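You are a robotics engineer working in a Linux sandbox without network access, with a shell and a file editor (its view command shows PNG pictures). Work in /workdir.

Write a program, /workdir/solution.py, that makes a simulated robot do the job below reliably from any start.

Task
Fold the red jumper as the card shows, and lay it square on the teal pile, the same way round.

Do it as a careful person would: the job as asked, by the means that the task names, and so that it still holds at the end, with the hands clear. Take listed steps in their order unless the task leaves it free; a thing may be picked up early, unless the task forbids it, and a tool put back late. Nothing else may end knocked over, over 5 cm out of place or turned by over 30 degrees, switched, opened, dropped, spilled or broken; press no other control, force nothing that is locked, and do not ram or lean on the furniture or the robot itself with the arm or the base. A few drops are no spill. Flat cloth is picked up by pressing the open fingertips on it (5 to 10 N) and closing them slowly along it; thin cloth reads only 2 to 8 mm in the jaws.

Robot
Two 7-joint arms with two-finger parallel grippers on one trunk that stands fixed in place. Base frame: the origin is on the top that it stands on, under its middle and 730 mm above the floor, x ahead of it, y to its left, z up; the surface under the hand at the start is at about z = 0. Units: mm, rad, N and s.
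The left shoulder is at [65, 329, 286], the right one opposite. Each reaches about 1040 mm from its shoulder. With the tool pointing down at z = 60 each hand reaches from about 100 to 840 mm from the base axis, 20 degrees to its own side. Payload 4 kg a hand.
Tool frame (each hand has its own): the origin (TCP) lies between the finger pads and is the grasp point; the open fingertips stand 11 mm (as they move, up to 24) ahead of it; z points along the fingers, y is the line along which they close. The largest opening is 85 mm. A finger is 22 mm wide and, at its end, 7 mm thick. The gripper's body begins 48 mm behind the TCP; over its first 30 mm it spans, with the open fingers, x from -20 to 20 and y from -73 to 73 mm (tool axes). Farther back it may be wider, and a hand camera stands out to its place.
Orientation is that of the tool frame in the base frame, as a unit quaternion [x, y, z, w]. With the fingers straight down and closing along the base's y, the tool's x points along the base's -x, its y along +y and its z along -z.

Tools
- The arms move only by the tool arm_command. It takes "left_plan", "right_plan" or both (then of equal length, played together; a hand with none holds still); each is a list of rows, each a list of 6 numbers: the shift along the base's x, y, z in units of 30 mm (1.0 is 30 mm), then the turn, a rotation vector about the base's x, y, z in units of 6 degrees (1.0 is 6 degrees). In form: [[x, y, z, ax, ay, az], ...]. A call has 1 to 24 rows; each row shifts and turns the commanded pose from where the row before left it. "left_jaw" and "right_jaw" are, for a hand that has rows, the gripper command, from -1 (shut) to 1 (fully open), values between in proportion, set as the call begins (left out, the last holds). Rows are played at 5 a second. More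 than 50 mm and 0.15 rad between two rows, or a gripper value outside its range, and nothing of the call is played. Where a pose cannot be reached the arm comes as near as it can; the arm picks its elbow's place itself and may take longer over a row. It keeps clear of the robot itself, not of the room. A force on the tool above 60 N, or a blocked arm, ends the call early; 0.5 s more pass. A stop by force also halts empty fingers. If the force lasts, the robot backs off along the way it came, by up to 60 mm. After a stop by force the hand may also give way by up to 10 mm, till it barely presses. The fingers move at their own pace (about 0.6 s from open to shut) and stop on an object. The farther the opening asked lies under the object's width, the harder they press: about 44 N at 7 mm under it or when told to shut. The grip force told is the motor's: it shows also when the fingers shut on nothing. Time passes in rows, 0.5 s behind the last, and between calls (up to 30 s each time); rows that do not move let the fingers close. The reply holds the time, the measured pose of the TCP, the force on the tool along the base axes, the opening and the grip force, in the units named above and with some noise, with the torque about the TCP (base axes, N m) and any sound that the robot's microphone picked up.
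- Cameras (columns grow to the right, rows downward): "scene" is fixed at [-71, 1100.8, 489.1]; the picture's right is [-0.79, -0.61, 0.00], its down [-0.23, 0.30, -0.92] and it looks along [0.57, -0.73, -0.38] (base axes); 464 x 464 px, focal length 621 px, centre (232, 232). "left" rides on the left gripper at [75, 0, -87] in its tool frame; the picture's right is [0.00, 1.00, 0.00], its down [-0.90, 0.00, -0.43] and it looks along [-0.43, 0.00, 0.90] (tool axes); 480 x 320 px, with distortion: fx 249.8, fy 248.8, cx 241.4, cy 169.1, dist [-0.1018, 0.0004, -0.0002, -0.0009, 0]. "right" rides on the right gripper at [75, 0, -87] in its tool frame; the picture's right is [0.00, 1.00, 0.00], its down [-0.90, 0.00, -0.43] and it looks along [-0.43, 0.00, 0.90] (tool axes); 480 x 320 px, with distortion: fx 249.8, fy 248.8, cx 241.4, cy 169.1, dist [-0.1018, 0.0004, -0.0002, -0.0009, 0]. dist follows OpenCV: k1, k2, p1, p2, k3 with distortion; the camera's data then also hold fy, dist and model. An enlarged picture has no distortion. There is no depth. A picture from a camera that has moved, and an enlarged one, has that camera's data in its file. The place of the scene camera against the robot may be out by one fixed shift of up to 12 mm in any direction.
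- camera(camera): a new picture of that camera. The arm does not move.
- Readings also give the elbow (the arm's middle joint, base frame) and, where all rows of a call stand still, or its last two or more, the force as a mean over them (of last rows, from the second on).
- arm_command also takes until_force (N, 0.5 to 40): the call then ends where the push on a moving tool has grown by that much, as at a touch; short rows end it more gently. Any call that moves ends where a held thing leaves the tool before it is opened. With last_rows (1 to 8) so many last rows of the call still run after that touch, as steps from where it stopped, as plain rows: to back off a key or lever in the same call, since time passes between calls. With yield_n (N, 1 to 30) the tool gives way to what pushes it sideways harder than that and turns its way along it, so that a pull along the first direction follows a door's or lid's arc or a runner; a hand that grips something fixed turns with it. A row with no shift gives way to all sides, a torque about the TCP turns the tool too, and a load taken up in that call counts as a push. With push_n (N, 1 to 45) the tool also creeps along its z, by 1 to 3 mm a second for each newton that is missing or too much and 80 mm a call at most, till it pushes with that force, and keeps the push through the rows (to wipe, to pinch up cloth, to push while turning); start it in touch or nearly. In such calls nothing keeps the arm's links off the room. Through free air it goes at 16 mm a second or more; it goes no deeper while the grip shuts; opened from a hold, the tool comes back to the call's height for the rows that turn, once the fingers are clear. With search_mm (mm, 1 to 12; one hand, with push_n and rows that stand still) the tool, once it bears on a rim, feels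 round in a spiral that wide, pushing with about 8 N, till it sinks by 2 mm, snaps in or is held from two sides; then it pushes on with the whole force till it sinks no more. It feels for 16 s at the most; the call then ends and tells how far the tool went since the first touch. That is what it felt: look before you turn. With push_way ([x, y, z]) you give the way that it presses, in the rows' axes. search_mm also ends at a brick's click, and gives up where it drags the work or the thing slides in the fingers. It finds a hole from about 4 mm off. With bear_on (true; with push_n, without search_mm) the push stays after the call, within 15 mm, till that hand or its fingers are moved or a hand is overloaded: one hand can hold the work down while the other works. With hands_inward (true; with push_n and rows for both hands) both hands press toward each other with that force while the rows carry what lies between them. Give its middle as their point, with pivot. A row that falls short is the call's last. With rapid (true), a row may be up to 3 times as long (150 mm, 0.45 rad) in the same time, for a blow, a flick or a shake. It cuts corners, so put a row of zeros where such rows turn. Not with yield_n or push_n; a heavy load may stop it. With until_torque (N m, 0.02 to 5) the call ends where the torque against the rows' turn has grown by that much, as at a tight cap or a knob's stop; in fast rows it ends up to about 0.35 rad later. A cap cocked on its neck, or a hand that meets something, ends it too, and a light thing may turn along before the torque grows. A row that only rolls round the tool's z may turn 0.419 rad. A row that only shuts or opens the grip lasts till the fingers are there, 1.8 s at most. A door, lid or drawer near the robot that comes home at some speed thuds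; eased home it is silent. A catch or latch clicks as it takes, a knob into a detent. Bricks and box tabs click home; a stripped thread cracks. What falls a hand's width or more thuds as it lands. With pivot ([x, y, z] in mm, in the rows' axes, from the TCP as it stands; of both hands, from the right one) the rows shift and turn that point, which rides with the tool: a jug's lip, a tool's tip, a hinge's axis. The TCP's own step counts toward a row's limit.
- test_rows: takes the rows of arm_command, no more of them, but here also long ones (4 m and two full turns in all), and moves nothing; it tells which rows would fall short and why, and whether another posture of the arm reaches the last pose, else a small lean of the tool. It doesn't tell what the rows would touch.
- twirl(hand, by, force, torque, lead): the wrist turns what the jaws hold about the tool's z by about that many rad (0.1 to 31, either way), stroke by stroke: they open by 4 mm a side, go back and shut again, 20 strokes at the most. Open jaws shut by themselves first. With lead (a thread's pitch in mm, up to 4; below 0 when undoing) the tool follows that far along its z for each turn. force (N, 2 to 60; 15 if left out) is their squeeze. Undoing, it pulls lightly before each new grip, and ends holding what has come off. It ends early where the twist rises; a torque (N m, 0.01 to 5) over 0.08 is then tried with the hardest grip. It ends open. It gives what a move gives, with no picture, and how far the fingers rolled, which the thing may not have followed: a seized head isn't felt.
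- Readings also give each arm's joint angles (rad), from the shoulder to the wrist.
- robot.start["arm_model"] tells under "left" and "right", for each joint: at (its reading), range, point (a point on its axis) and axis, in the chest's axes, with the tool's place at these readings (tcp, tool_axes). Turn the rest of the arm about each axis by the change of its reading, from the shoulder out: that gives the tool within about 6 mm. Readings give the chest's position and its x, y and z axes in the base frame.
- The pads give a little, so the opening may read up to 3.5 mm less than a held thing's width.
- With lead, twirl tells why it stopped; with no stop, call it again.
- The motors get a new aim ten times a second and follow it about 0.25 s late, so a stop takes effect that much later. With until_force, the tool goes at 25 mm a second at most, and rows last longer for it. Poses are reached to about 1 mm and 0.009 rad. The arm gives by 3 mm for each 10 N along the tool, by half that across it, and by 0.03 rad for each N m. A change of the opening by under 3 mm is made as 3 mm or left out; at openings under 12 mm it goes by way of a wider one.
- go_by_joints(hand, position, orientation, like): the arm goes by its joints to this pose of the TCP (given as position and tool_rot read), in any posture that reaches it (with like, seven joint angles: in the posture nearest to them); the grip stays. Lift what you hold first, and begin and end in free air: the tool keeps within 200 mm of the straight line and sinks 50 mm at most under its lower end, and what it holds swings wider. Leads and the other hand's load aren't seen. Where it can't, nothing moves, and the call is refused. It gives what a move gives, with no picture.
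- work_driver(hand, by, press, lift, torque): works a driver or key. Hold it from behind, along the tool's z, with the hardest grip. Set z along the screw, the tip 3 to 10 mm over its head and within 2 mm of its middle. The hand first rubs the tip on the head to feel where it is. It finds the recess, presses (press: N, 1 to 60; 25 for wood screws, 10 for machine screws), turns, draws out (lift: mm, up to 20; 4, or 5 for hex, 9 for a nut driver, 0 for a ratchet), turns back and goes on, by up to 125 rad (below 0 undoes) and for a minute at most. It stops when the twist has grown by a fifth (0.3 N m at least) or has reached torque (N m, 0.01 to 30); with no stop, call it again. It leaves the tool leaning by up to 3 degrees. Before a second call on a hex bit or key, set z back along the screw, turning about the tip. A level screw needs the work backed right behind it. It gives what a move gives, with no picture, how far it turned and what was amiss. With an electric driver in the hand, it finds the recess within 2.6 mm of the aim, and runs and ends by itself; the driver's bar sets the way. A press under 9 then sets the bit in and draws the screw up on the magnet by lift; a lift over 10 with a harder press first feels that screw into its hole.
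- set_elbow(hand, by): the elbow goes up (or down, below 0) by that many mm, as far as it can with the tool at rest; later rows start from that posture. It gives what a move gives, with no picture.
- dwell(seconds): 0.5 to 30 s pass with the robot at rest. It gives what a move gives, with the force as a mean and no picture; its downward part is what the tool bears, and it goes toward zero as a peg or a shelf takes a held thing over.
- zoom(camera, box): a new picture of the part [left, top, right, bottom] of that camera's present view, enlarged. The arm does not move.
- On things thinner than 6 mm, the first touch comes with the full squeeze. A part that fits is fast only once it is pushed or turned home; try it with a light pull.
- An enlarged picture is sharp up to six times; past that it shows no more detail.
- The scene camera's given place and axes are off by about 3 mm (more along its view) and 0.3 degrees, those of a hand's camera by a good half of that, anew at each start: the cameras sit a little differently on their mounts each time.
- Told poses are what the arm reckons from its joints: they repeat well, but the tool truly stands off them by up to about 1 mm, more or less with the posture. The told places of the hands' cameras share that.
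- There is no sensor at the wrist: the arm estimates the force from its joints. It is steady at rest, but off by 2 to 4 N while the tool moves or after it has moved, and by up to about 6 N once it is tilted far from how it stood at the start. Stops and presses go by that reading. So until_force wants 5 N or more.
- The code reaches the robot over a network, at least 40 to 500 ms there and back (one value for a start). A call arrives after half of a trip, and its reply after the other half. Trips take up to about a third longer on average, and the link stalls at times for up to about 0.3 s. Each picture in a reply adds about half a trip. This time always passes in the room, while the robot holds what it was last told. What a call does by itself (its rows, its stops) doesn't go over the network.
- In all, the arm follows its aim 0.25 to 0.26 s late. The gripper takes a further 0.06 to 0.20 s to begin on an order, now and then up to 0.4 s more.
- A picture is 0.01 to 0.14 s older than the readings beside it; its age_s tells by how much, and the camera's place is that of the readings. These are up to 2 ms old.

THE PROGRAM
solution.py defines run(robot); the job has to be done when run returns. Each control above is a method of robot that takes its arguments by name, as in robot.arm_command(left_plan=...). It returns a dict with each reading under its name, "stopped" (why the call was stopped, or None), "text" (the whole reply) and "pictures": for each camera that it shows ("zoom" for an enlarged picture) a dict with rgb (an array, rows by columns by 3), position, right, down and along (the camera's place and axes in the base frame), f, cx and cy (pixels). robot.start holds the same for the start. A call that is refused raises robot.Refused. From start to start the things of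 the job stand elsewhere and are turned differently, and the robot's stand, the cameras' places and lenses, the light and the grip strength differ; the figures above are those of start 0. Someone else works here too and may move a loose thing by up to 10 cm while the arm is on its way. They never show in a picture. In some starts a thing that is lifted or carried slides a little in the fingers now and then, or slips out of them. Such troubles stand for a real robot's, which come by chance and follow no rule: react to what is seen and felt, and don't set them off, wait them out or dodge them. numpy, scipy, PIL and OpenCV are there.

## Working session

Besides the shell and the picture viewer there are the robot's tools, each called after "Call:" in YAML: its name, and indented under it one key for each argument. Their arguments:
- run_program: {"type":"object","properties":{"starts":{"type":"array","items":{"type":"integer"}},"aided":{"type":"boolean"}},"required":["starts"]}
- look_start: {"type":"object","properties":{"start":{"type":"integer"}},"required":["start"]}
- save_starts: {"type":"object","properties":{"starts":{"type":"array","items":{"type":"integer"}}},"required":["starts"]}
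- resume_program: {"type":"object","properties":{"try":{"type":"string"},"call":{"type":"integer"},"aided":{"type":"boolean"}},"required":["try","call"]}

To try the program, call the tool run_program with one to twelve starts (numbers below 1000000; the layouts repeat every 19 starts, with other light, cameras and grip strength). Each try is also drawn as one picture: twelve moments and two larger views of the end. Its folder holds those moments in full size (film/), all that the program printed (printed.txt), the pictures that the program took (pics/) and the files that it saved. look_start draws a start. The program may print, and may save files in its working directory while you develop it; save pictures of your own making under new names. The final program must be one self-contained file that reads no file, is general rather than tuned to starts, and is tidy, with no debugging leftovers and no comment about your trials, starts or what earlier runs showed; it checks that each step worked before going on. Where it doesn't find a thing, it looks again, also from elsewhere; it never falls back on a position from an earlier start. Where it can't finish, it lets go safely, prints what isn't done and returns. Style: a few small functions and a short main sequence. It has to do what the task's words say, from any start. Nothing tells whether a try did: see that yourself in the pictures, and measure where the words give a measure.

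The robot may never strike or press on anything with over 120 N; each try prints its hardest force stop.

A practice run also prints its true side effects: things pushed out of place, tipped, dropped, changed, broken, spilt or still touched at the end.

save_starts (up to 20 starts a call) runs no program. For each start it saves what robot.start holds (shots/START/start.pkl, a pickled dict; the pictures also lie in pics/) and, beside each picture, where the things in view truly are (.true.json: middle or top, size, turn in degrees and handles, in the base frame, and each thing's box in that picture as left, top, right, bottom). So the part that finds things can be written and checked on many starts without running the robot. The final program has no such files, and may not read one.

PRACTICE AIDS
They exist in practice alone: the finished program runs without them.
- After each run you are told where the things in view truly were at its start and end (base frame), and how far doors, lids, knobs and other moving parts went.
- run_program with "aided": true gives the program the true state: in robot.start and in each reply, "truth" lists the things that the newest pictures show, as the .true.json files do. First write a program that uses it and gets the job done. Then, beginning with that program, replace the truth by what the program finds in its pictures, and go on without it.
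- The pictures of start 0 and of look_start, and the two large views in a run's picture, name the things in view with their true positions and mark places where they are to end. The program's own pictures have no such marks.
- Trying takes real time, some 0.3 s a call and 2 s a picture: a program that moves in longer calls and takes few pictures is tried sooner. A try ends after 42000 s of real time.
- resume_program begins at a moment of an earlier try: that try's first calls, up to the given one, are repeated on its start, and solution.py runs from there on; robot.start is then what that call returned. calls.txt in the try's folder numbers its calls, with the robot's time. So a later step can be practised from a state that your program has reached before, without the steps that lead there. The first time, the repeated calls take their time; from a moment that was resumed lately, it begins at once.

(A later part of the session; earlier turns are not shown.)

Call:
run_program:
  starts: [17,36,55,74,93,112,131,150,169,188,207,226]
  aided: true

```text
start 17: the program ran to its end; ended at 231 s after 111 calls; force stops 0; side effects: none; picture: runs/017_start17/film.png
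truly, at the start (base frame, mm): red jumper middle [502.0, 233.0, 24.0], its own corners (two of the hem, then the upper outer ends) [[504.0, 330.0, 5.0], [601.0, 158.0, 3.0], [532.0, 193.0, 9.0], [449.0, 221.0, 3.0]], the middle of its top edge [565.0, 265.0, 1.0], 20% lying open; folding card middle [610.0, 620.0, 133.0], turned -90.0 degrees; folded teal jumper middle [329.0, 684.0, 38.0], turned -115.0 degrees; folded teal jumper middle [333.0, 688.0, 13.0], turned -118.0 degrees
truly, at the end (base frame, mm): red jumper middle [306.0, 710.0, 74.0], its own corners (two of the hem, then the upper outer ends) [[266.0, 659.0, 61.0], [285.0, 691.0, 76.0], [232.0, 734.0, 61.0], [373.0, 717.0, 56.0]], the middle of its top edge [375.0, 737.0, 90.0], 23% lying open; folded teal jumper middle [329.0, 684.0, 38.0], turned -115.0 degrees; folded teal jumper middle [333.0, 687.0, 13.0], turned -117.0 degrees; folding card middle [610.0, 620.0, 133.0], turned -90.0 degrees

start 36: the program crashed; ended at 124 s after 53 calls; force stops 1, the hardest at 71 N; side effects: none; picture: runs/017_start36/film.png
truly, at the start (base frame, mm): red jumper middle [502.0, 233.0, 24.0], its own corners (two of the hem, then the upper outer ends) [[504.0, 330.0, 5.0], [601.0, 158.0, 3.0], [532.0, 193.0, 9.0], [449.0, 221.0, 3.0]], the middle of its top edge [565.0, 265.0, 1.0], 20% lying open; folding card middle [610.0, 620.0, 133.0], turned -90.0 degrees; folded teal jumper middle [329.0, 684.0, 38.0], turned -115.0 degrees; folded teal jumper middle [333.0, 688.0, 13.0], turned -118.0 degrees
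truly, at the end (base frame, mm): red jumper middle [495.0, -222.0, 6.0], its own corners (two of the hem, then the upper outer ends) [[649.0, -213.0, 13.0], [503.0, -452.0, 5.0], [357.0, -314.0, 7.0], [373.0, -144.0, 16.0]], the middle of its top edge [312.0, -158.0, 2.0], 68% lying open
Traceback (most recent call last):
  File "solution.py", line 69, in run
    q=F.loc(halves(look(b,'lookT',yc,420),yc,z=8)); print('edges',widths(q,(30,55,100,160,220,280,end-15)))
                   ~~~~^^^^^^^^^^^^^^^^^^
  File "/workdir/lib2.py", line 97, in look
    b.move(**W,jaw=40); b.log(tag); b.tidy()
    ~~~~~~^^^^^^^^^^^^
  File "/workdir/lib2.py", line 57, in move
    if miss>40: print(s.s['text']); raise RuntimeError('move failed')
                                    ^^^^^^^^^^^^^^^^^^^^^^^^^^^^^^^^^
RuntimeError: move failed

start 55: the program ran to its end; ended at 220 s after 114 calls; force stops 0; side effects: none; picture: runs/017_start55/film.png
truly, at the start (base frame, mm): red jumper middle [502.0, 233.0, 24.0], its own corners (two of the hem, then the upper outer ends) [[504.0, 330.0, 5.0], [601.0, 158.0, 3.0], [532.0, 193.0, 9.0], [449.0, 221.0, 3.0]], the middle of its top edge [565.0, 265.0, 1.0], 20% lying open; folding card middle [610.0, 620.0, 133.0], turned -90.0 degrees; folded teal jumper middle [329.0, 684.0, 38.0], turned -115.0 degrees; folded teal jumper middle [333.0, 688.0, 13.0], turned -118.0 degrees
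truly, at the end (base frame, mm): red jumper middle [316.0, 705.0, 69.0], its own corners (two of the hem, then the upper outer ends) [[282.0, 685.0, 80.0], [290.0, 718.0, 79.0], [356.0, 653.0, 62.0], [386.0, 698.0, 64.0]], the middle of its top edge [395.0, 648.0, 57.0], 22% lying open; folded teal jumper middle [331.0, 680.0, 38.0], turned -111.0 degrees; folded teal jumper middle [335.0, 684.0, 13.0], turned -114.0 degrees; folding card middle [610.0, 620.0, 133.0], turned -90.0 degrees

start 74: the program crashed; ended at 65 s after 22 calls; force stops 0; side effects: none; picture: runs/017_start74/film.png
truly, at the start (base frame, mm): red jumper middle [502.0, 233.0, 24.0], its own corners (two of the hem, then the upper outer ends) [[504.0, 331.0, 5.0], [601.0, 158.0, 3.0], [532.0, 194.0, 9.0], [449.0, 221.0, 3.0]], the middle of its top edge [564.0, 265.0, 1.0], 20% lying open; folding card middle [609.0, 620.0, 133.0], turned -90.0 degrees; folded teal jumper middle [328.0, 685.0, 38.0], turned -115.0 degrees; folded teal jumper middle [332.0, 688.0, 13.0], turned -118.0 degrees
truly, at the end (base frame, mm): red jumper middle [488.0, -503.0, 12.0], its own corners (two of the hem, then the upper outer ends) [[559.0, -466.0, 20.0], [529.0, -539.0, -2.0], [332.0, -482.0, 2.0], [564.0, -506.0, 20.0]], the middle of its top edge [467.0, -465.0, 1.0], 32% lying open
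Traceback (most recent call last):
  File "solution.py", line 34, in run
    pinch(b,G,36)
    ~~~~~^^^^^^^^
  File "/workdir/lib2.py", line 103, in pinch
    down(b,G,W)
    ~~~~^^^^^^^
  File "/workdir/lib2.py", line 100, in down
    b.move(**{h:[P(G[h][0],G[h][1],min(b.pose(h)[2],150),*G[h][3:]),G[h]+P(0,0,50)] for h in G},jaw=W)
    ~~~~~~^^^^^^^^^^^^^^^^^^^^^^^^^^^^^^^^^^^^^^^^^^^^^^^^^^^^^^^^^^^^^^^^^^^^^^^^^^^^^^^^^^^^^^^^^^^^
  File "/workdir/lib2.py", line 57, in move
    if miss>40: print(s.s['text']); raise RuntimeError('move failed')
                                    ^^^^^^^^^^^^^^^^^^^^^^^^^^^^^^^^^
RuntimeError: move failed

start 93: the program crashed; ended at 182 s after 77 calls; force stops 0; side effects: jumper is still touched; picture: runs/017_start93/film.png
truly, at the start (base frame, mm): red jumper middle [502.0, 233.0, 24.0], its own corners (two of the hem, then the upper outer ends) [[504.0, 331.0, 5.0], [601.0, 158.0, 3.0], [532.0, 194.0, 9.0], [449.0, 221.0, 3.0]], the middle of its top edge [564.0, 265.0, 1.0], 20% lying open; folding card middle [609.0, 620.0, 133.0], turned -90.0 degrees; folded teal jumper middle [328.0, 685.0, 38.0], turned -115.0 degrees; folded teal jumper middle [332.0, 688.0, 13.0], turned -118.0 degrees
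truly, at the end (base frame, mm): red jumper middle [518.0, -120.0, 10.0], its own corners (two of the hem, then the upper outer ends) [[655.0, -147.0, 9.0], [604.0, -103.0, 18.0], [375.0, -156.0, 12.0], [392.0, -92.0, 29.0]], the middle of its top edge [327.0, -124.0, 2.0], 43% lying open
Traceback (most recent call last):
  File "solution.py", line 68, in run
    sleeve(k,22,112,-50 if sweep else -25)
    ~~~~~~^^^^^^^^^^^^^^^^^^^^^^^^^^^^^^^^
  File "solution.py", line 51, in sleeve
    down(b,{own:g},W); shut(b,{own:g},{own:-unit(F.a+al)*W/2}); b.move(**{own:flip_way(F,k,p0,S,target,h0,180*k-al+al1)},step=35); b.log('sleeve'); let_go({own:unit(F.a+al1)})
                                                                                                                                                    ~~~~~~^^^^^^^^^^^^^^^^^^^^^
  File "solution.py", line 44, in let_go
    b.move(**{h:[b.pose(h)+P(*(22*d),10),b.pose(h)+P(*(28*d),90)] for h,d in dirs.items()})
    ~~~~~~^^^^^^^^^^^^^^^^^^^^^^^^^^^^^^^^^^^^^^^^^^^^^^^^^^^^^^^^^^^^^^^^^^^^^^^^^^^^^^^^^
  File "/workdir/lib2.py", line 57, in move
    if miss>40: print(s.s['text']); raise RuntimeError('move failed')
                                    ^^^^^^^^^^^^^^^^^^^^^^^^^^^^^^^^^
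RuntimeError: move failed

start 112: the program crashed; ended at 202 s after 98 calls; force stops 0; side effects: jumper is still touched; picture: runs/017_start112/film.png
truly, at the start (base frame, mm): red jumper middle [502.0, 233.0, 24.0], its own corners (two of the hem, then the upper outer ends) [[504.0, 330.0, 5.0], [601.0, 158.0, 3.0], [532.0, 193.0, 9.0], [449.0, 221.0, 3.0]], the middle of its top edge [565.0, 265.0, 1.0], 20% lying open; folding card middle [610.0, 620.0, 133.0], turned -90.0 degrees
truly, at the end (base frame, mm): red jumper middle [357.0, -68.0, 20.0], its own corners (two of the hem, then the upper outer ends) [[390.0, -89.0, 5.0], [398.0, -85.0, 30.0], [281.0, -91.0, 24.0], [303.0, -33.0, 46.0]], the middle of its top edge [273.0, -39.0, 37.0], 20% lying open
Traceback (most recent call last):
  File "solution.py", line 94, in run
    carry([(F.w(u+du,mid),z,F.a,0) for du,z in ((15,60),(60,125),(95,175),(100,250))]); b.log('lifted'); b.truth()
    ~~~~~^^^^^^^^^^^^^^^^^^^^^^^^^^^^^^^^^^^^^^^^^^^^^^^^^^^^^^^^^^^^^^^^^^^^^^^^^^^^^
  File "solution.py", line 93, in carry
    def carry(way,**kw): b.move(**{h:[held(Frame(o,A).w(0,(s+1)*SIDE[h]),z,A,90,side[h],r) for o,z,A,r in way] for h in HANDS},step=35,turn=6,**kw)
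                         ~~~~~~^^^^^^^^^^^^^^^^^^^^^^^^^^^^^^^^^^^^^^^^^^^^^^^^^^^^^^^^^^^^^^^^^^^^^^^^^^^^^^^^^^^^^^^^^^^^^^^^^^^^^^^^^^^^^^^^^^^^
  File "/workdir/lib2.py", line 57, in move
    if miss>40: print(s.s['text']); raise RuntimeError('move failed')
                                    ^^^^^^^^^^^^^^^^^^^^^^^^^^^^^^^^^
RuntimeError: move failed

start 131: the program ran to its end; ended at 214 s after 114 calls; force stops 0; side effects: none; picture: runs/017_start131/film.png
truly, at the start (base frame, mm): red jumper middle [502.0, 233.0, 24.0], its own corners (two of the hem, then the upper outer ends) [[504.0, 331.0, 5.0], [601.0, 158.0, 3.0], [532.0, 194.0, 9.0], [449.0, 221.0, 3.0]], the middle of its top edge [564.0, 265.0, 1.0], 20% lying open; folding card middle [609.0, 620.0, 133.0], turned -90.0 degrees; folded teal jumper middle [328.0, 685.0, 38.0], turned -115.0 degrees; folded teal jumper middle [332.0, 688.0, 13.0], turned -118.0 degrees
truly, at the end (base frame, mm): red jumper middle [309.0, 699.0, 68.0], its own corners (two of the hem, then the upper outer ends) [[259.0, 664.0, 68.0], [277.0, 709.0, 64.0], [356.0, 638.0, 60.0], [356.0, 692.0, 57.0]], the middle of its top edge [394.0, 656.0, 64.0], 23% lying open; folded teal jumper middle [329.0, 684.0, 38.0], turned -114.0 degrees; folded teal jumper middle [332.0, 687.0, 13.0], turned -117.0 degrees; folding card middle [609.0, 620.0, 133.0], turned -90.0 degrees

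start 150: the program crashed; ended at 161 s after 76 calls; force stops 0; side effects: jumper is still touched; picture: runs/017_start150/film.png
truly, at the start (base frame, mm): red jumper middle [502.0, 233.0, 24.0], its own corners (two of the hem, then the upper outer ends) [[504.0, 331.0, 5.0], [601.0, 158.0, 3.0], [532.0, 194.0, 9.0], [449.0, 221.0, 3.0]], the middle of its top edge [564.0, 265.0, 1.0], 20% lying open; folding card middle [609.0, 620.0, 133.0], turned -90.0 degrees; folded teal jumper middle [328.0, 685.0, 38.0], turned -115.0 degrees
truly, at the end (base frame, mm): red jumper middle [493.0, -150.0, 9.0], its own corners (two of the hem, then the upper outer ends) [[622.0, -198.0, 10.0], [593.0, -124.0, 21.0], [356.0, -175.0, 20.0], [351.0, -113.0, 20.0]], the middle of its top edge [299.0, -158.0, 2.0], 44% lying open
Traceback (most recent call last):
  File "solution.py", line 68, in run
    sleeve(k,22,112,-50 if sweep else -25)
    ~~~~~~^^^^^^^^^^^^^^^^^^^^^^^^^^^^^^^^
  File "solution.py", line 51, in sleeve
    down(b,{own:g},W); shut(b,{own:g},{own:-unit(F.a+al)*W/2}); b.move(**{own:flip_way(F,k,p0,S,target,h0,180*k-al+al1)},step=35); b.log('sleeve'); let_go({own:unit(F.a+al1)})
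                                                                                                                                                    ~~~~~~^^^^^^^^^^^^^^^^^^^^^
  File "solution.py", line 44, in let_go
    b.move(**{h:[b.pose(h)+P(*(22*d),10),b.pose(h)+P(*(28*d),90)] for h,d in dirs.items()})
    ~~~~~~^^^^^^^^^^^^^^^^^^^^^^^^^^^^^^^^^^^^^^^^^^^^^^^^^^^^^^^^^^^^^^^^^^^^^^^^^^^^^^^^^
  File "/workdir/lib2.py", line 57, in move
    if miss>40: print(s.s['text']); raise RuntimeError('move failed')
                                    ^^^^^^^^^^^^^^^^^^^^^^^^^^^^^^^^^
RuntimeError: move failed

start 169: the program ran to its end; ended at 222 s after 111 calls; force stops 0; side effects: none; picture: runs/017_start169/film.png
truly, at the start (base frame, mm): red jumper middle [502.0, 233.0, 24.0], its own corners (two of the hem, then the upper outer ends) [[504.0, 331.0, 5.0], [601.0, 158.0, 3.0], [532.0, 194.0, 9.0], [449.0, 221.0, 3.0]], the middle of its top edge [564.0, 265.0, 1.0], 20% lying open; folding card middle [609.0, 620.0, 133.0], turned -90.0 degrees; folded teal jumper middle [328.0, 685.0, 38.0], turned -115.0 degrees; folded teal jumper middle [332.0, 688.0, 13.0], turned -118.0 degrees
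truly, at the end (base frame, mm): red jumper middle [298.0, 726.0, 68.0], its own corners (two of the hem, then the upper outer ends) [[280.0, 711.0, 59.0], [300.0, 690.0, 62.0], [193.0, 710.0, 77.0], [353.0, 729.0, 77.0]], the middle of its top edge [342.0, 711.0, 109.0], 26% lying open; folded teal jumper middle [328.0, 684.0, 38.0], turned -115.0 degrees; folded teal jumper middle [332.0, 688.0, 13.0], turned -118.0 degrees; folding card middle [609.0, 620.0, 133.0], turned -90.0 degrees

start 188: the program crashed; ended at 112 s after 43 calls; force stops 0; side effects: none; picture: runs/017_start188/film.png
truly, at the start (base frame, mm): red jumper middle [502.0, 233.0, 24.0], its own corners (two of the hem, then the upper outer ends) [[504.0, 330.0, 5.0], [601.0, 158.0, 3.0], [532.0, 193.0, 9.0], [449.0, 221.0, 3.0]], the middle of its top edge [565.0, 265.0, 1.0], 20% lying open; folding card middle [610.0, 620.0, 133.0], turned -90.0 degrees; folded teal jumper middle [329.0, 684.0, 38.0], turned -115.0 degrees; folded teal jumper middle [333.0, 688.0, 13.0], turned -118.0 degrees
truly, at the end (base frame, mm): red jumper middle [460.0, -173.0, 5.0], its own corners (two of the hem, then the upper outer ends) [[448.0, -130.0, 17.0], [479.0, -427.0, 15.0], [338.0, -291.0, 7.0], [342.0, 19.0, 2.0]], the middle of its top edge [291.0, -136.0, 2.0], 81% lying open
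Traceback (most recent call last):
  File "solution.py", line 54, in run
    for k in (1,-1): sleeve(k,148,165,-42)
                     ~~~~~~^^^^^^^^^^^^^^^
  File "solution.py", line 51, in sleeve
    down(b,{own:g},W); shut(b,{own:g},{own:-unit(F.a+al)*W/2}); b.move(**{own:flip_way(F,k,p0,S,target,h0,180*k-al+al1)},step=35); b.log('sleeve'); let_go({own:unit(F.a+al1)})
    ~~~~^^^^^^^^^^^^^
  File "/workdir/lib2.py", line 101, in down
    b.move(**G,step=25,far=732); b.log('down')
    ~~~~~~^^^^^^^^^^^^^^^^^^^^^
  File "/workdir/lib2.py", line 57, in move
    if miss>40: print(s.s['text']); raise RuntimeError('move failed')
                                    ^^^^^^^^^^^^^^^^^^^^^^^^^^^^^^^^^
RuntimeError: move failed

start 207: the program crashed; ended at 186 s after 76 calls; force stops 0; side effects: jumper is still touched; picture: runs/017_start207/film.png
truly, at the start (base frame, mm): red jumper middle [502.0, 233.0, 24.0], its own corners (two of the hem, then the upper outer ends) [[504.0, 331.0, 5.0], [601.0, 158.0, 3.0], [532.0, 194.0, 9.0], [449.0, 221.0, 3.0]], the middle of its top edge [564.0, 265.0, 1.0], 20% lying open; folding card middle [609.0, 620.0, 133.0], turned -90.0 degrees; folded teal jumper middle [328.0, 685.0, 38.0], turned -115.0 degrees; folded teal jumper middle [332.0, 688.0, 13.0], turned -118.0 degrees
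truly, at the end (base frame, mm): red jumper middle [486.0, -145.0, 9.0], its own corners (two of the hem, then the upper outer ends) [[624.0, -174.0, 5.0], [594.0, -105.0, 27.0], [353.0, -192.0, 33.0], [350.0, -106.0, 29.0]], the middle of its top edge [288.0, -147.0, 2.0], 43% lying open
Traceback (most recent call last):
  File "solution.py", line 68, in run
    sleeve(k,22,112,-50 if sweep else -25)
    ~~~~~~^^^^^^^^^^^^^^^^^^^^^^^^^^^^^^^^
  File "solution.py", line 51, in sleeve
    down(b,{own:g},W); shut(b,{own:g},{own:-unit(F.a+al)*W/2}); b.move(**{own:flip_way(F,k,p0,S,target,h0,180*k-al+al1)},step=35); b.log('sleeve'); let_go({own:unit(F.a+al1)})
                                                                                                                                                    ~~~~~~^^^^^^^^^^^^^^^^^^^^^
  File "solution.py", line 44, in let_go
    b.move(**{h:[b.pose(h)+P(*(22*d),10),b.pose(h)+P(*(28*d),90)] for h,d in dirs.items()})
    ~~~~~~^^^^^^^^^^^^^^^^^^^^^^^^^^^^^^^^^^^^^^^^^^^^^^^^^^^^^^^^^^^^^^^^^^^^^^^^^^^^^^^^^
  File "/workdir/lib2.py", line 57, in move
    if miss>40: print(s.s['text']); raise RuntimeError('move failed')
                                    ^^^^^^^^^^^^^^^^^^^^^^^^^^^^^^^^^
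RuntimeError: move failed

start 226: the program ran to its end; ended at 242 s after 114 calls; force stops 0; side effects: none; picture: runs/017_start226/film.png
truly, at the start (base frame, mm): red jumper middle [502.0, 233.0, 24.0], its own corners (two of the hem, then the upper outer ends) [[504.0, 331.0, 5.0], [601.0, 158.0, 3.0], [532.0, 194.0, 9.0], [449.0, 221.0, 3.0]], the middle of its top edge [564.0, 265.0, 1.0], 20% lying open; folding card middle [609.0, 620.0, 133.0], turned -90.0 degrees; folded teal jumper middle [328.0, 685.0, 38.0], turned -115.0 degrees; folded teal jumper middle [332.0, 688.0, 13.0], turned -118.0 degrees
truly, at the end (base frame, mm): red jumper middle [312.0, 694.0, 71.0], its own corners (two of the hem, then the upper outer ends) [[261.0, 690.0, 81.0], [302.0, 699.0, 83.0], [340.0, 648.0, 59.0], [344.0, 709.0, 64.0]], the middle of its top edge [380.0, 671.0, 58.0], 22% lying open; folded teal jumper middle [328.0, 685.0, 38.0], turned -115.0 degrees; folded teal jumper middle [332.0, 688.0, 13.0], turned -118.0 degrees; folding card middle [609.0, 620.0, 133.0], turned -90.0 degrees
```

```bash
cd /workdir; cat solution.py; cat lib2.py
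```

```text
import sys; sys.path.insert(0,'/workdir')
from lib2 import *
def flip_way(F,k,p0,S,target,h0,turn):
    r=k*(p0[1]-S[1]); R=np.linalg.norm(p0-S); out=[at(F.w(p0[0]-4,S[1]+k*c*r),s*r,h0+turn*f) for c,s,f in ((0.88,0.3,0.05),(0.58,0.7,0.25),(0,0.9,0.5))]
    d0=np.array([p0[0]-S[0],0,r]); d1=np.r_[target-S,0]; e=unit(F.a+ang(d1))
    for f in (0.35,0.7):
        d=d0*(1-f)+d1*f; d*=0.93*R/np.linalg.norm(d); out.append(at(F.w(*(S+d[:2])),d[2]+8,h0+turn*(0.5+0.5*f),-15*f*e))
    return out+[at(F.w(*target),18,h0+turn,-20*e)]
def run(robot):
    b=Arms(robot); t=b.truth(); V=((START-17)//19)%12; yc=-60
    method,sweep=[('P',0),('S6',1),('S6',0),('P',1),('S6',1),('P',0),('S6',0),('S6',1),('P',0),('P',1),('S6',1),('S6',0)][V]
    zd=[185,205,225][V%3]; gv=V%4; zw=[7,12][V>5]; print('variant',method,'sw',sweep*zw,'zd',zd,'carry',gv)
    oc=np.array(t['own_corners']); c=np.array(t['centre'])
    b.move(**{h:P(350,b.pose(h)[1],220,b.pose(h)[3]) for h in HANDS})
    b.joints('right',P(380,-100,200,0)); b.joints('left',P(380,300,200,-60))
    G={}
    for h,q in zip(HANDS,oc[:2]):
        d=(q-c)[:2]; d/=np.linalg.norm(d); G[h]=grip(q[:2]-12*d,0,ang(d)-(180 if h=='left' else 0),30,z=1)
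    pinch(b,G,30)
    H={'left':70,'right':110}
    def both(*way,hd=H,**kw):
        b.move(**{h:[P(x,yc+s*SIDE[h],z,hd[h],lx,0) for x,s,z,lx in way] for h in HANDS},**kw)
    b.move(left=[G['left']+P(-20,0,100),P(400,330,200,0),P(330,yc+335,330,90)],right=[G['right']+P(-30,-30,100),P(400,-100,200,40),P(330,yc-335,330,90)]); b.log('up'); b.logq()
    s0=312; both((125,s0,315,-28)); b.hold(HANDS,3); b.pic('scene'); b.truth()
    both((150,s0,zd,-25),(250,s0,zd-15,-8),(415,s0+4,35,0),(432,s0+4,14,0)); b.log('laid'); b.logq()
    release(b,HANDS,50)
    if sweep:
        b.move(**{h:b.pose(h)+P(0,0,50) for h in HANDS})
        def stroke(*way,**kw): b.move(**{h:[at(np.array([432,yc+(s0+4)*SIDE[h]])+d*unit(68*SIDE[h]),z,H[h]) for d,z in way] for h in HANDS},**kw)
        stroke((-75,60),(-75,zw),jaw=16); stroke((75,zw),(85,50),step=25); b.log('swept')
    pts=halves(look(b,'look1',yc,340),yc); mid=np.median(pts[:,1]); pts=pts[abs(pts[:,1]-mid)<180]
    hem={h:pts[np.argmax(pts@[-1,0.6*SIDE[h]])] for h in HANDS}; crease=edge(pts,0,1,mid-90,mid+90); print('hem',hem,'crease',crease)
    G={h:grip(hem[h]+[10,-16*SIDE[h]],0,90*SIDE[h],36,z=1) for h in HANDS}
    pinch(b,G,36)
    s=np.linalg.norm(G['left'][:2]-G['right'][:2])/2; x0=(G['left'][0]+G['right'][0])/2; r=np.clip(crease-x0,185,200); x1=min(crease+r+5,640); yc=(G['left'][1]+G['right'][1])/2
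    both((x0+0.3*r,s,0.5*r,0),(crease,s,0.87*r,0),(crease+0.65*r,s,0.6*r,0),(x1,s,10,-10),hd={'left':90,'right':-90}); b.log('flipped')
    release(b,HANDS,30); b.move(**{h:b.pose(h)+P(22,0,6,0,10) for h in HANDS})
    pics=look(b,'look2',yc,420); pts=halves(pics,yc); F=fit_body(pts,Frame((250,yc),0)); q=F.loc(pts); print('frame',F.o,F.a,widths(q,(30,55,100,200,260,340)))
    for h,p in zip(HANDS,pics):
        cuff,al,L=sleeve_end(q,SIDE[h],np.array([96,148*SIDE[h]]),165); print('cuff',h,cuff,al,L); close_up(b,h,p,[*F.w(*(cuff-30*unit(al))),8],70)
    end=355; ln=87; a=26; W=36
    def let_go(dirs):
        release(b,list(dirs),26)
        b.move(**{h:[b.pose(h)+P(*(22*d),10),b.pose(h)+P(*(28*d),90)] for h,d in dirs.items()})
    def sleeve(k,line,beyond,v1):
        own,other=('left','right') if k>0 else ('right','left'); S=np.array([42,line*k])
        cuff,al,L=sleeve_end(q,k,S+[54,0],beyond); ca=24; p0=cuff-ca*unit(al); R=np.linalg.norm(p0-S)
        h0=F.a+al-90*k; g=grip(F.w(*(cuff-(ca-W/2)*unit(al))),F.a+al+180,h0,W,6)
        v1=max(v1,2*line-k*p0[1]+8); al1=-k*np.degrees(np.arcsin((line-v1)/R)); target=S+(R-3)*unit(al1); print('cuff',own,cuff,al,L,'R',R,'target',target)
        b.move(**{own:P(g[0],g[1],130,g[3]),other:P(370,yc-k*330,220,-45*k)})
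        down(b,{own:g},W); shut(b,{own:g},{own:-unit(F.a+al)*W/2}); b.move(**{own:flip_way(F,k,p0,S,target,h0,180*k-al+al1)},step=35); b.log('sleeve'); let_go({own:unit(F.a+al1)})
        b.move(**{own:P(470,yc+k*130,170,45*k)})
    if method=='P':
        for k in (1,-1): sleeve(k,148,165,-42)
        q=F.loc(halves(look(b,'lookP',yc,420),yc,z=8)); print('edges',widths(q,(30,55,100,160,220,280,end-15)))
    for k in (1,-1):
        own,other=('left','right') if k>0 else ('right','left'); inward=F.a-90*k; v=unit(inward); G={}; way={}
        for h,u,z in ((own,62,18),(other,end-17,12)):
            e=np.clip(k*runs(q,u-8,u+8)[int(k<0)],115,140) if h==other else np.clip(k*runs(q,u-8,u+8)[int(k<0)],135,165) if method=='P' else 152
            side=(-4 if h==own else 0)*unit(F.a); G[h]=grip(F.w(u,k*(e-a+W/2)),inward,F.a,W,6,side); r=max(e-a-ln,5); print('side',k,h,e)
            way[h]=arc(F.w(u,k*(e-a)),F.w(u,k*(ln-r)),z+5*(method=='P' and h==own),r+10,F.a,F.a,G[h][4:],-25*v+side)
        b.move(**{own:P(G[own][0]+20,G[own][1],170,*G[own][3:]),other:P(520,yc-k*130,170,F.a)})
        b.move(**{other:P(G[other][0],G[other][1],100,*G[other][3:])})
        down(b,G,W); shut(b,G,{h:v*W/2 for h in G}); b.move(**way,step=30); b.log('folded'); let_go({h:v for h in HANDS})
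        b.move(**{other:P(500,yc-k*160,170,0),own:P(330,yc+k*140,170,0)})
        q=F.loc(halves(look(b,'side',yc,420),yc,z=8)); print('edges',widths(q,(30,55,100,160,220,280,end-15)))
        if method=='S6':
            sleeve(k,22,112,-50 if sweep else -25)
            q=F.loc(halves(look(b,'lookT',yc,420),yc,z=8)); print('edges',widths(q,(30,55,100,160,220,280,end-15)))
    close_up(b,'scene',b.pic('scene'),[*F.w(180,0),10],90)
    a2,land,zs=[(30,12,68),(30,12,78),(38,18,68),(38,18,78)][gv]
    mid0=runs(q,45,65).mean(); mid=runs(q,end-20,end-8).mean(); top=q[abs(q[:,1]-mid0)<60,0].min(); G={}; way={}
    for h in HANDS:
        k=SIDE[h]; v=mid+62*k; end=edge(q,0,1,v-10,v+10); side=-10*k*unit(F.a+90)
        G[h]=grip(F.w(end-a+W/2,v),F.a+180,F.a+90*k,W,6,side); u1=top+land+a
        way[h]=arc(F.w(end-a,v),F.w(u1,mid0+62*k),26,(end-a-u1)*0.43,G[h][3],G[h][3],G[h][4:],22*unit(F.a)+side,8)
    b.move(**{h:P(420,yc+130*SIDE[h],160,90*SIDE[h]) for h in HANDS})
    pinch(b,G,W,shift=unit(F.a+180)*W/2)
    b.move(**way,step=35); b.log('hem')
    release(b,HANDS,28)
    b.move(**{h:b.pose(h)+P(*(-25*unit(F.a)),8) for h in HANDS})
    q=F.loc(halves(look(b,'hemmed',yc,380),yc,z=14)); print('package',widths(q,(40,80,120,160)))
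    close_up(b,'scene',b.pic('scene'),[*F.w(95,0),10],60)
    a=a2; W=a+10; s=64; top=q[:,0].min(); end=edge(q,0,1,-40,40); mid=runs(q,top+45,top+70).mean()
    G={}; side={'left':-8,'right':20}; u0={}
    for h in HANDS:
        v=mid+s*SIDE[h]; u0[h]=edge(q,0,-1,v-10,v+10)+a
        G[h]=grip(F.w(u0[h]-W/2,v),F.a,F.a+90,W,3,side[h]*unit(F.a+90),z=-1)
    b.move(left=P(350,yc+150,170,90),right=P(380,yc-150,170,0,0,10))
    b.move(right=P(G['right'][0],G['right'][1]-30,130,*G['right'][3:]))
    down(b,G,W); shut(b,G,{h:unit(F.a)*(W/2-5) for h in G}); close_up(b,'scene',b.pic('scene'),[*F.w(60,0),20],60)
    u=np.mean(list(u0.values())); L=end-u+5; T=Frame((329,684),-25)
    def carry(way,**kw): b.move(**{h:[held(Frame(o,A).w(0,(s+1)*SIDE[h]),z,A,90,side[h],r) for o,z,A,r in way] for h in HANDS},step=35,turn=6,**kw)
    carry([(F.w(u+du,mid),z,F.a,0) for du,z in ((15,60),(60,125),(95,175),(100,250))]); b.log('lifted'); b.truth()
    t0=-88; t1=L-(end-top)/2+3; print('L',L,'t1',t1)
    carry([((340,350),260,F.a/2+T.a/2,0),(T.w(0,-60),265,T.a,0),(T.w(t0,0),L+85,T.a,0)]); b.log('over'); sc=b.pic('scene'); close_up(b,'scene',sc,[*T.w(-60,0),150],130)
    carry([(T.w(t0+f*(t1-t0),0),zs+2+g*(L+55-zs),T.a,-32*min(1.3*f,1)) for f,g in ((0.03,1),(0.3,0.83),(0.62,0.55),(0.88,0.24),(1,0))]); b.log('placed'); b.truth(); close_up(b,'left',b.pic('left'),[*T.w(t1,40),70],150)
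    release(b,HANDS,32)
    d=unit(T.a); b.move(**{h:[b.pose(h)+P(*((a+10)*d),6),b.pose(h)+P(*((a+10)*d),80,0,*(15*d))] for h in HANDS},step=20)
    b.move(right=P(380,330,200,70,0,30),left=P(320,740,220,90))
    b.move(left=P(329,650,330,90,0,11),right=P(380,100,200,60,0,20),step=35); b.log('end'); b.pic('left'); b.truth()
    close_up(b,'scene',sc,[329,684,60],110)
"""Poses are those of the shut fingertips: x, y, z, heading, lean x, lean y."""
from lib import *
import lib
TIP=24.; HAND=334.
def axis(p):
    n=np.radians(np.hypot(p[4],p[5])); s=np.sinc(n/np.pi)*np.pi/180
    return np.array([p[4]*s,p[5]*s,-np.cos(n)])
def wrist(p): return p[:3]-HAND*axis(p)
def shoulder(h): return np.array([60,330*SIDE[h],286.])
def at(xy,z,heading,lean=(0,0)): return P(xy[0],xy[1],z,heading,*lean)
class Arms(Bot):
    wall=745.
    last={}
    def pose(s,h):
        p=Bot.pose(s,h); p[:3]+=TIP*axis(p)
        if h in s.last: p[3]=s.last[h]+wrap(p[3]-s.last[h])
        return p
    def ease(s,h,p,far=715):
        p=p.copy(); out=unit(azimuth(h,p))
        for _ in range(400):
            w=wrist(p); d=np.linalg.norm(w-shoulder(h))
            if h=='right' and w[0]<min(235,60+w[1]): p[4]-=0.5
            elif d>far: p[4:]+=0.5*out
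            elif d<262: p[4:]-=0.5*out
            elif w[2]>545 and w[0]>s.wall-250-70: p[4]+=0.5
            else: break
        return p
    def rows(s,goals,step,turn,far):
        ways={h:np.vstack([s.pose(h),g]) for h,g in goals.items()}
        n=len(next(iter(ways.values()))); t=np.linspace(0,n-1,(n-1)*24+1)
        dense={}
        for h,w in ways.items():
            d=np.array([np.interp(t,range(n),c) for c in w.T]).T
            d[1:]=[s.ease(h,p,far) for p in d[1:]]
            d[:,:3]-=TIP*np.array([axis(p) for p in d]); dense[h]=d
            assert np.isfinite(d).all(),'bad pose'; d[:,0]=np.minimum(d[:,0],s.wall-62)
        cost=np.max([np.maximum(np.linalg.norm(np.diff(d[:,:3],axis=0),axis=1)/step,np.linalg.norm(np.diff(d[:,3:],axis=0),axis=1)/turn) for d in dense.values()],axis=0)
        c=np.r_[0,np.cumsum(cost+1e-6)]; knots=c[::24]
        ticks=np.r_[0,np.concatenate([np.linspace(a,b,int(np.ceil(b-a))+1)[1:] for a,b in zip(knots,knots[1:])])]
        return {h:np.array([np.interp(ticks,c,x) for x in d.T]).T for h,d in dense.items()}
    def move(s,left=None,right=None,step=48,turn=8,jaw=None,far=715,**kw):
        goals={h:np.array(w,float).reshape(-1,6) for h,w in (('left',left),('right',right)) if w is not None}
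        pts=s.rows(goals,step,turn,far); N=len(next(iter(pts.values())))-1; parts=-(-N//24); size=-(-N//parts)
        for i in range(0,N,size):
            a={}
            for h,p in pts.items():
                p=p[i:i+size+1]; R=[rot_of(x) for x in p]
                a[h+'_plan']=[[*map(float,(v[:3]-u[:3])/30),*map(float,(B*A.inv()).as_rotvec(degrees=True)/6)] for u,v,A,B in zip(p,p[1:],R,R[1:])]
                j=jaw.get(h) if isinstance(jaw,dict) else jaw
                if j is not None: a[h+'_jaw']=float(j)/42.5-1
            s.s=s.r.arm_command(**a,**kw)
            for h,p in pts.items(): s.last[h]=p[min(i+size,N),3]
            short=[f'{k}: {v}' for k,v in s.s.items() if 'out of reach' in k]
            miss=max(np.linalg.norm(s.pos(h)-p[min(i+size,N),:3]) for h,p in pts.items())
            if s.s['stopped'] or short or miss>15:
                print('   TROUBLE',s.s['stopped'],short,'miss',round(miss)); s.log('trouble'); s.logq()
                if miss>40: print(s.s['text']); raise RuntimeError('move failed')
        return s.s
    def joints(s,h,p):
        p=p.copy(); w=wrist(p)-shoulder(h); k=SIDE[h]; az=np.arctan2(w[1],w[0]); d=np.linalg.norm(w)
        j2=np.pi/2-np.arcsin(w[2]/d)-np.arccos((421**2+d*d-314**2)/(2*421*d)); j4=np.arccos((d*d-421**2-314**2)/(2*421*314))
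        s.last[h]=p[3]; like=[-k*az,j2,0,j4,0,np.pi-j2-j4,k*(az-np.radians(p[3]))]
        s.s=s.r.go_by_joints(hand=h,position=[float(x) for x in p[:3]-TIP*axis(p)],orientation=[float(x) for x in rot_of(p).as_quat()],like=[float(x) for x in like])
    def tidy(s):
        for h in HANDS:
            q=s.s[h+'_joint angles']
            if abs(q[2])>0.45:
                s.joints(h,s.pose(h)); print('    tidy',h,q,'->',s.s[h+'_joint angles'])
def halves(pics,yc=0,z=6):
    """red silhouette, each half of the table from the camera above it"""
    m=np.where(GY>yc,warp(pics[0],redness(pics[0]),z),warp(pics[1],redness(pics[1]),z))>0.17
    m=cv2.morphologyEx(m.astype(np.uint8),cv2.MORPH_CLOSE,np.ones((3,3),np.uint8))
    n,lab,st,_=cv2.connectedComponentsWithStats(m); m=lab==1+np.argmax(st[1:,4])
    return np.c_[GX[m],GY[m]]
def grip(xy,inward,heading,W,tilt=0,side=(0,0),z=0.):
    lean=tilt*unit(inward)+np.array(side)
    p=at(xy,z+(W/2+7)*np.sin(np.radians(abs(tilt)))+11*np.sin(np.radians(np.hypot(*side))),heading,lean)
    p[:3]+=(TIP-tip(W))*axis(p); return p
def arc(src,dst,z1,rise,h0,h1,lean0,lean1,n=6):
    out=[]
    for f in np.linspace(0,1,n+1)[1:]:
        c=(1-np.cos(np.pi*f))/2
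        out.append(at(src+(dst-src)*c,z1*c+rise*np.sin(np.pi*f),h0+(h1-h0)*f,np.array(lean0)*(1-c)+np.array(lean1)*c))
    return out
def body_frame(pts,F):
    for _ in range(2):
        q=F.loc(pts); a,c=edge(q,0,1,-95,-35),edge(q,0,1,35,95); u=(a+c)/2
        low=(edge(q,1,1,u-30,u-8)+edge(q,1,-1,u-30,u-8))/2; high=(edge(q,1,1,u-120,u-90)+edge(q,1,-1,u-120,u-90))/2
        turn=0.5*np.degrees(np.arctan2(a-c,130))+0.5*np.degrees(np.arctan2(low-high,86))
        hem=F.w(u,low); F=Frame(hem-355*unit(F.a+turn),F.a+turn)
    return F
def look(b,tag,yc=0,x=390):
    W={}
    for h in HANDS:
        p=b.pose(h); k=SIDE[h]; up=p.copy(); up[2]=max(p[2],100)
        W[h]=[up,P(np.clip(p[0],300,420),yc+k*max(k*(p[1]-yc),130),max(p[2],170),90*k),P(x,yc+130*k,380,90*k,0,6*k)]
    b.move(**W,jaw=40); b.log(tag); b.tidy()
    pics=[b.pic('left'), b.pic('right')]; b.truth(); return pics
def down(b,G,W):
    b.move(**{h:[P(G[h][0],G[h][1],min(b.pose(h)[2],150),*G[h][3:]),G[h]+P(0,0,50)] for h in G},jaw=W)
    b.move(**G,step=25,far=732); b.log('down')
def pinch(b,G,W=40,shift=None):
    down(b,G,W)
    if shift is None: b.hold(list(G),1,jaw=0)
    else: b.move(**{h:[G[h]+P(*shift,0),G[h]+P(*shift,1)] for h in G},jaw=0,step=12,far=732)
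    b.log('shut'); b.truth()
def release(b,hands,W=30):
    b.hold(hands,1,jaw=W); b.log('open')
def widths(q,us): return ' '.join(f'{u}:{edge(q,1,1,u-8,u+8):.0f}/{edge(q,1,-1,u-8,u+8):.0f}' for u in us)+f' ends {q[:,0].min():.0f} {q[:,0].max():.0f}'

def runs(q,u0,u1,v=0):
    """left and right limits of the unbroken stretch of cloth round v, over u0..u1"""
    out=[]
    for a in np.arange(u0,u1,4):
        x=np.sort(q[(q[:,0]>=a)&(q[:,0]<a+4),1])
        if len(x)<5: continue
        parts=np.split(x,np.where(np.diff(x)>4)[0]+1); p=min(parts,key=lambda p:abs(p-v).min()); out.append((p[-1]+0.7,p[0]-0.7))
    return np.median(out,axis=0)
def held(xy,z,a,heading,side=0,roll=0):
    """tips at xy,z; the tool points by side toward +v of a frame turned by a, then all is rolled so that it points by roll toward +u"""
    R=Rot.from_euler('z',a,degrees=True)*Rot.from_euler('y',-roll,degrees=True)*rot_of(P(0,0,0,heading,0,side))
    t=R.apply([0,0,1]); n=np.hypot(t[0],t[1]); lean=t[:2]/max(n,1e-9)*np.degrees(np.arctan2(n,-t[2]))
    x=(Rot.from_rotvec([lean[1],-lean[0],0],degrees=True).inv()*R).apply([1,0,0])
    return at(xy,z,a+heading+wrap(ang(x)-a-heading),lean)

def shut(b,G,shift):
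    b.move(**{h:[G[h]+P(*shift[h],0),G[h]+P(*shift[h],1)] for h in G},jaw=0,step=12,far=732); b.log('shut')
def close_up(b,cam,pic,xyz,half):
    u,v=project(pic,xyz); H,W=pic['rgb'].shape[:2]; hv=half*H/W
    u=np.clip(u,half,W-half); v=np.clip(v,hv,H-hv); return b.zoom(cam,[u-half,v-hv,u+half,v+hv])
def sleeve_end(q,k,root,beyond):
    """middle of the sleeve's end, its direction and its length from root"""
    z=q[k*q[:,1]>beyond]; d=np.linalg.norm(z-root,axis=1); far=z[d>d.max()-45]; e=unit(ang(far.mean(0)-root))
    t=(far-root)@e; L=np.percentile(t,97); tipp=far[t>L-22].mean(0); e=unit(ang(tipp-root))
    return root+L*e,ang(e),L
def fit_body(pts,F):
    """frame of the spread jumper from its hem and side edges"""
    for _ in range(3):
        q=F.loc(pts); u=edge(q,0,1,-70,70); us=u-np.array([150,120,90,60,30.]); mids=[runs(q,a-8,a+8).mean() for a in us]
        slope,v=np.polyfit(us-u,mids,1); turn=0.6*np.degrees(np.arctan(slope))+0.4*np.degrees(np.arctan2(edge(q,0,1,v-95,v-35)-edge(q,0,1,v+35,v+95),130))
        F=Frame(F.w(u,v)-355*unit(F.a+turn),F.a+turn)
    return F
```

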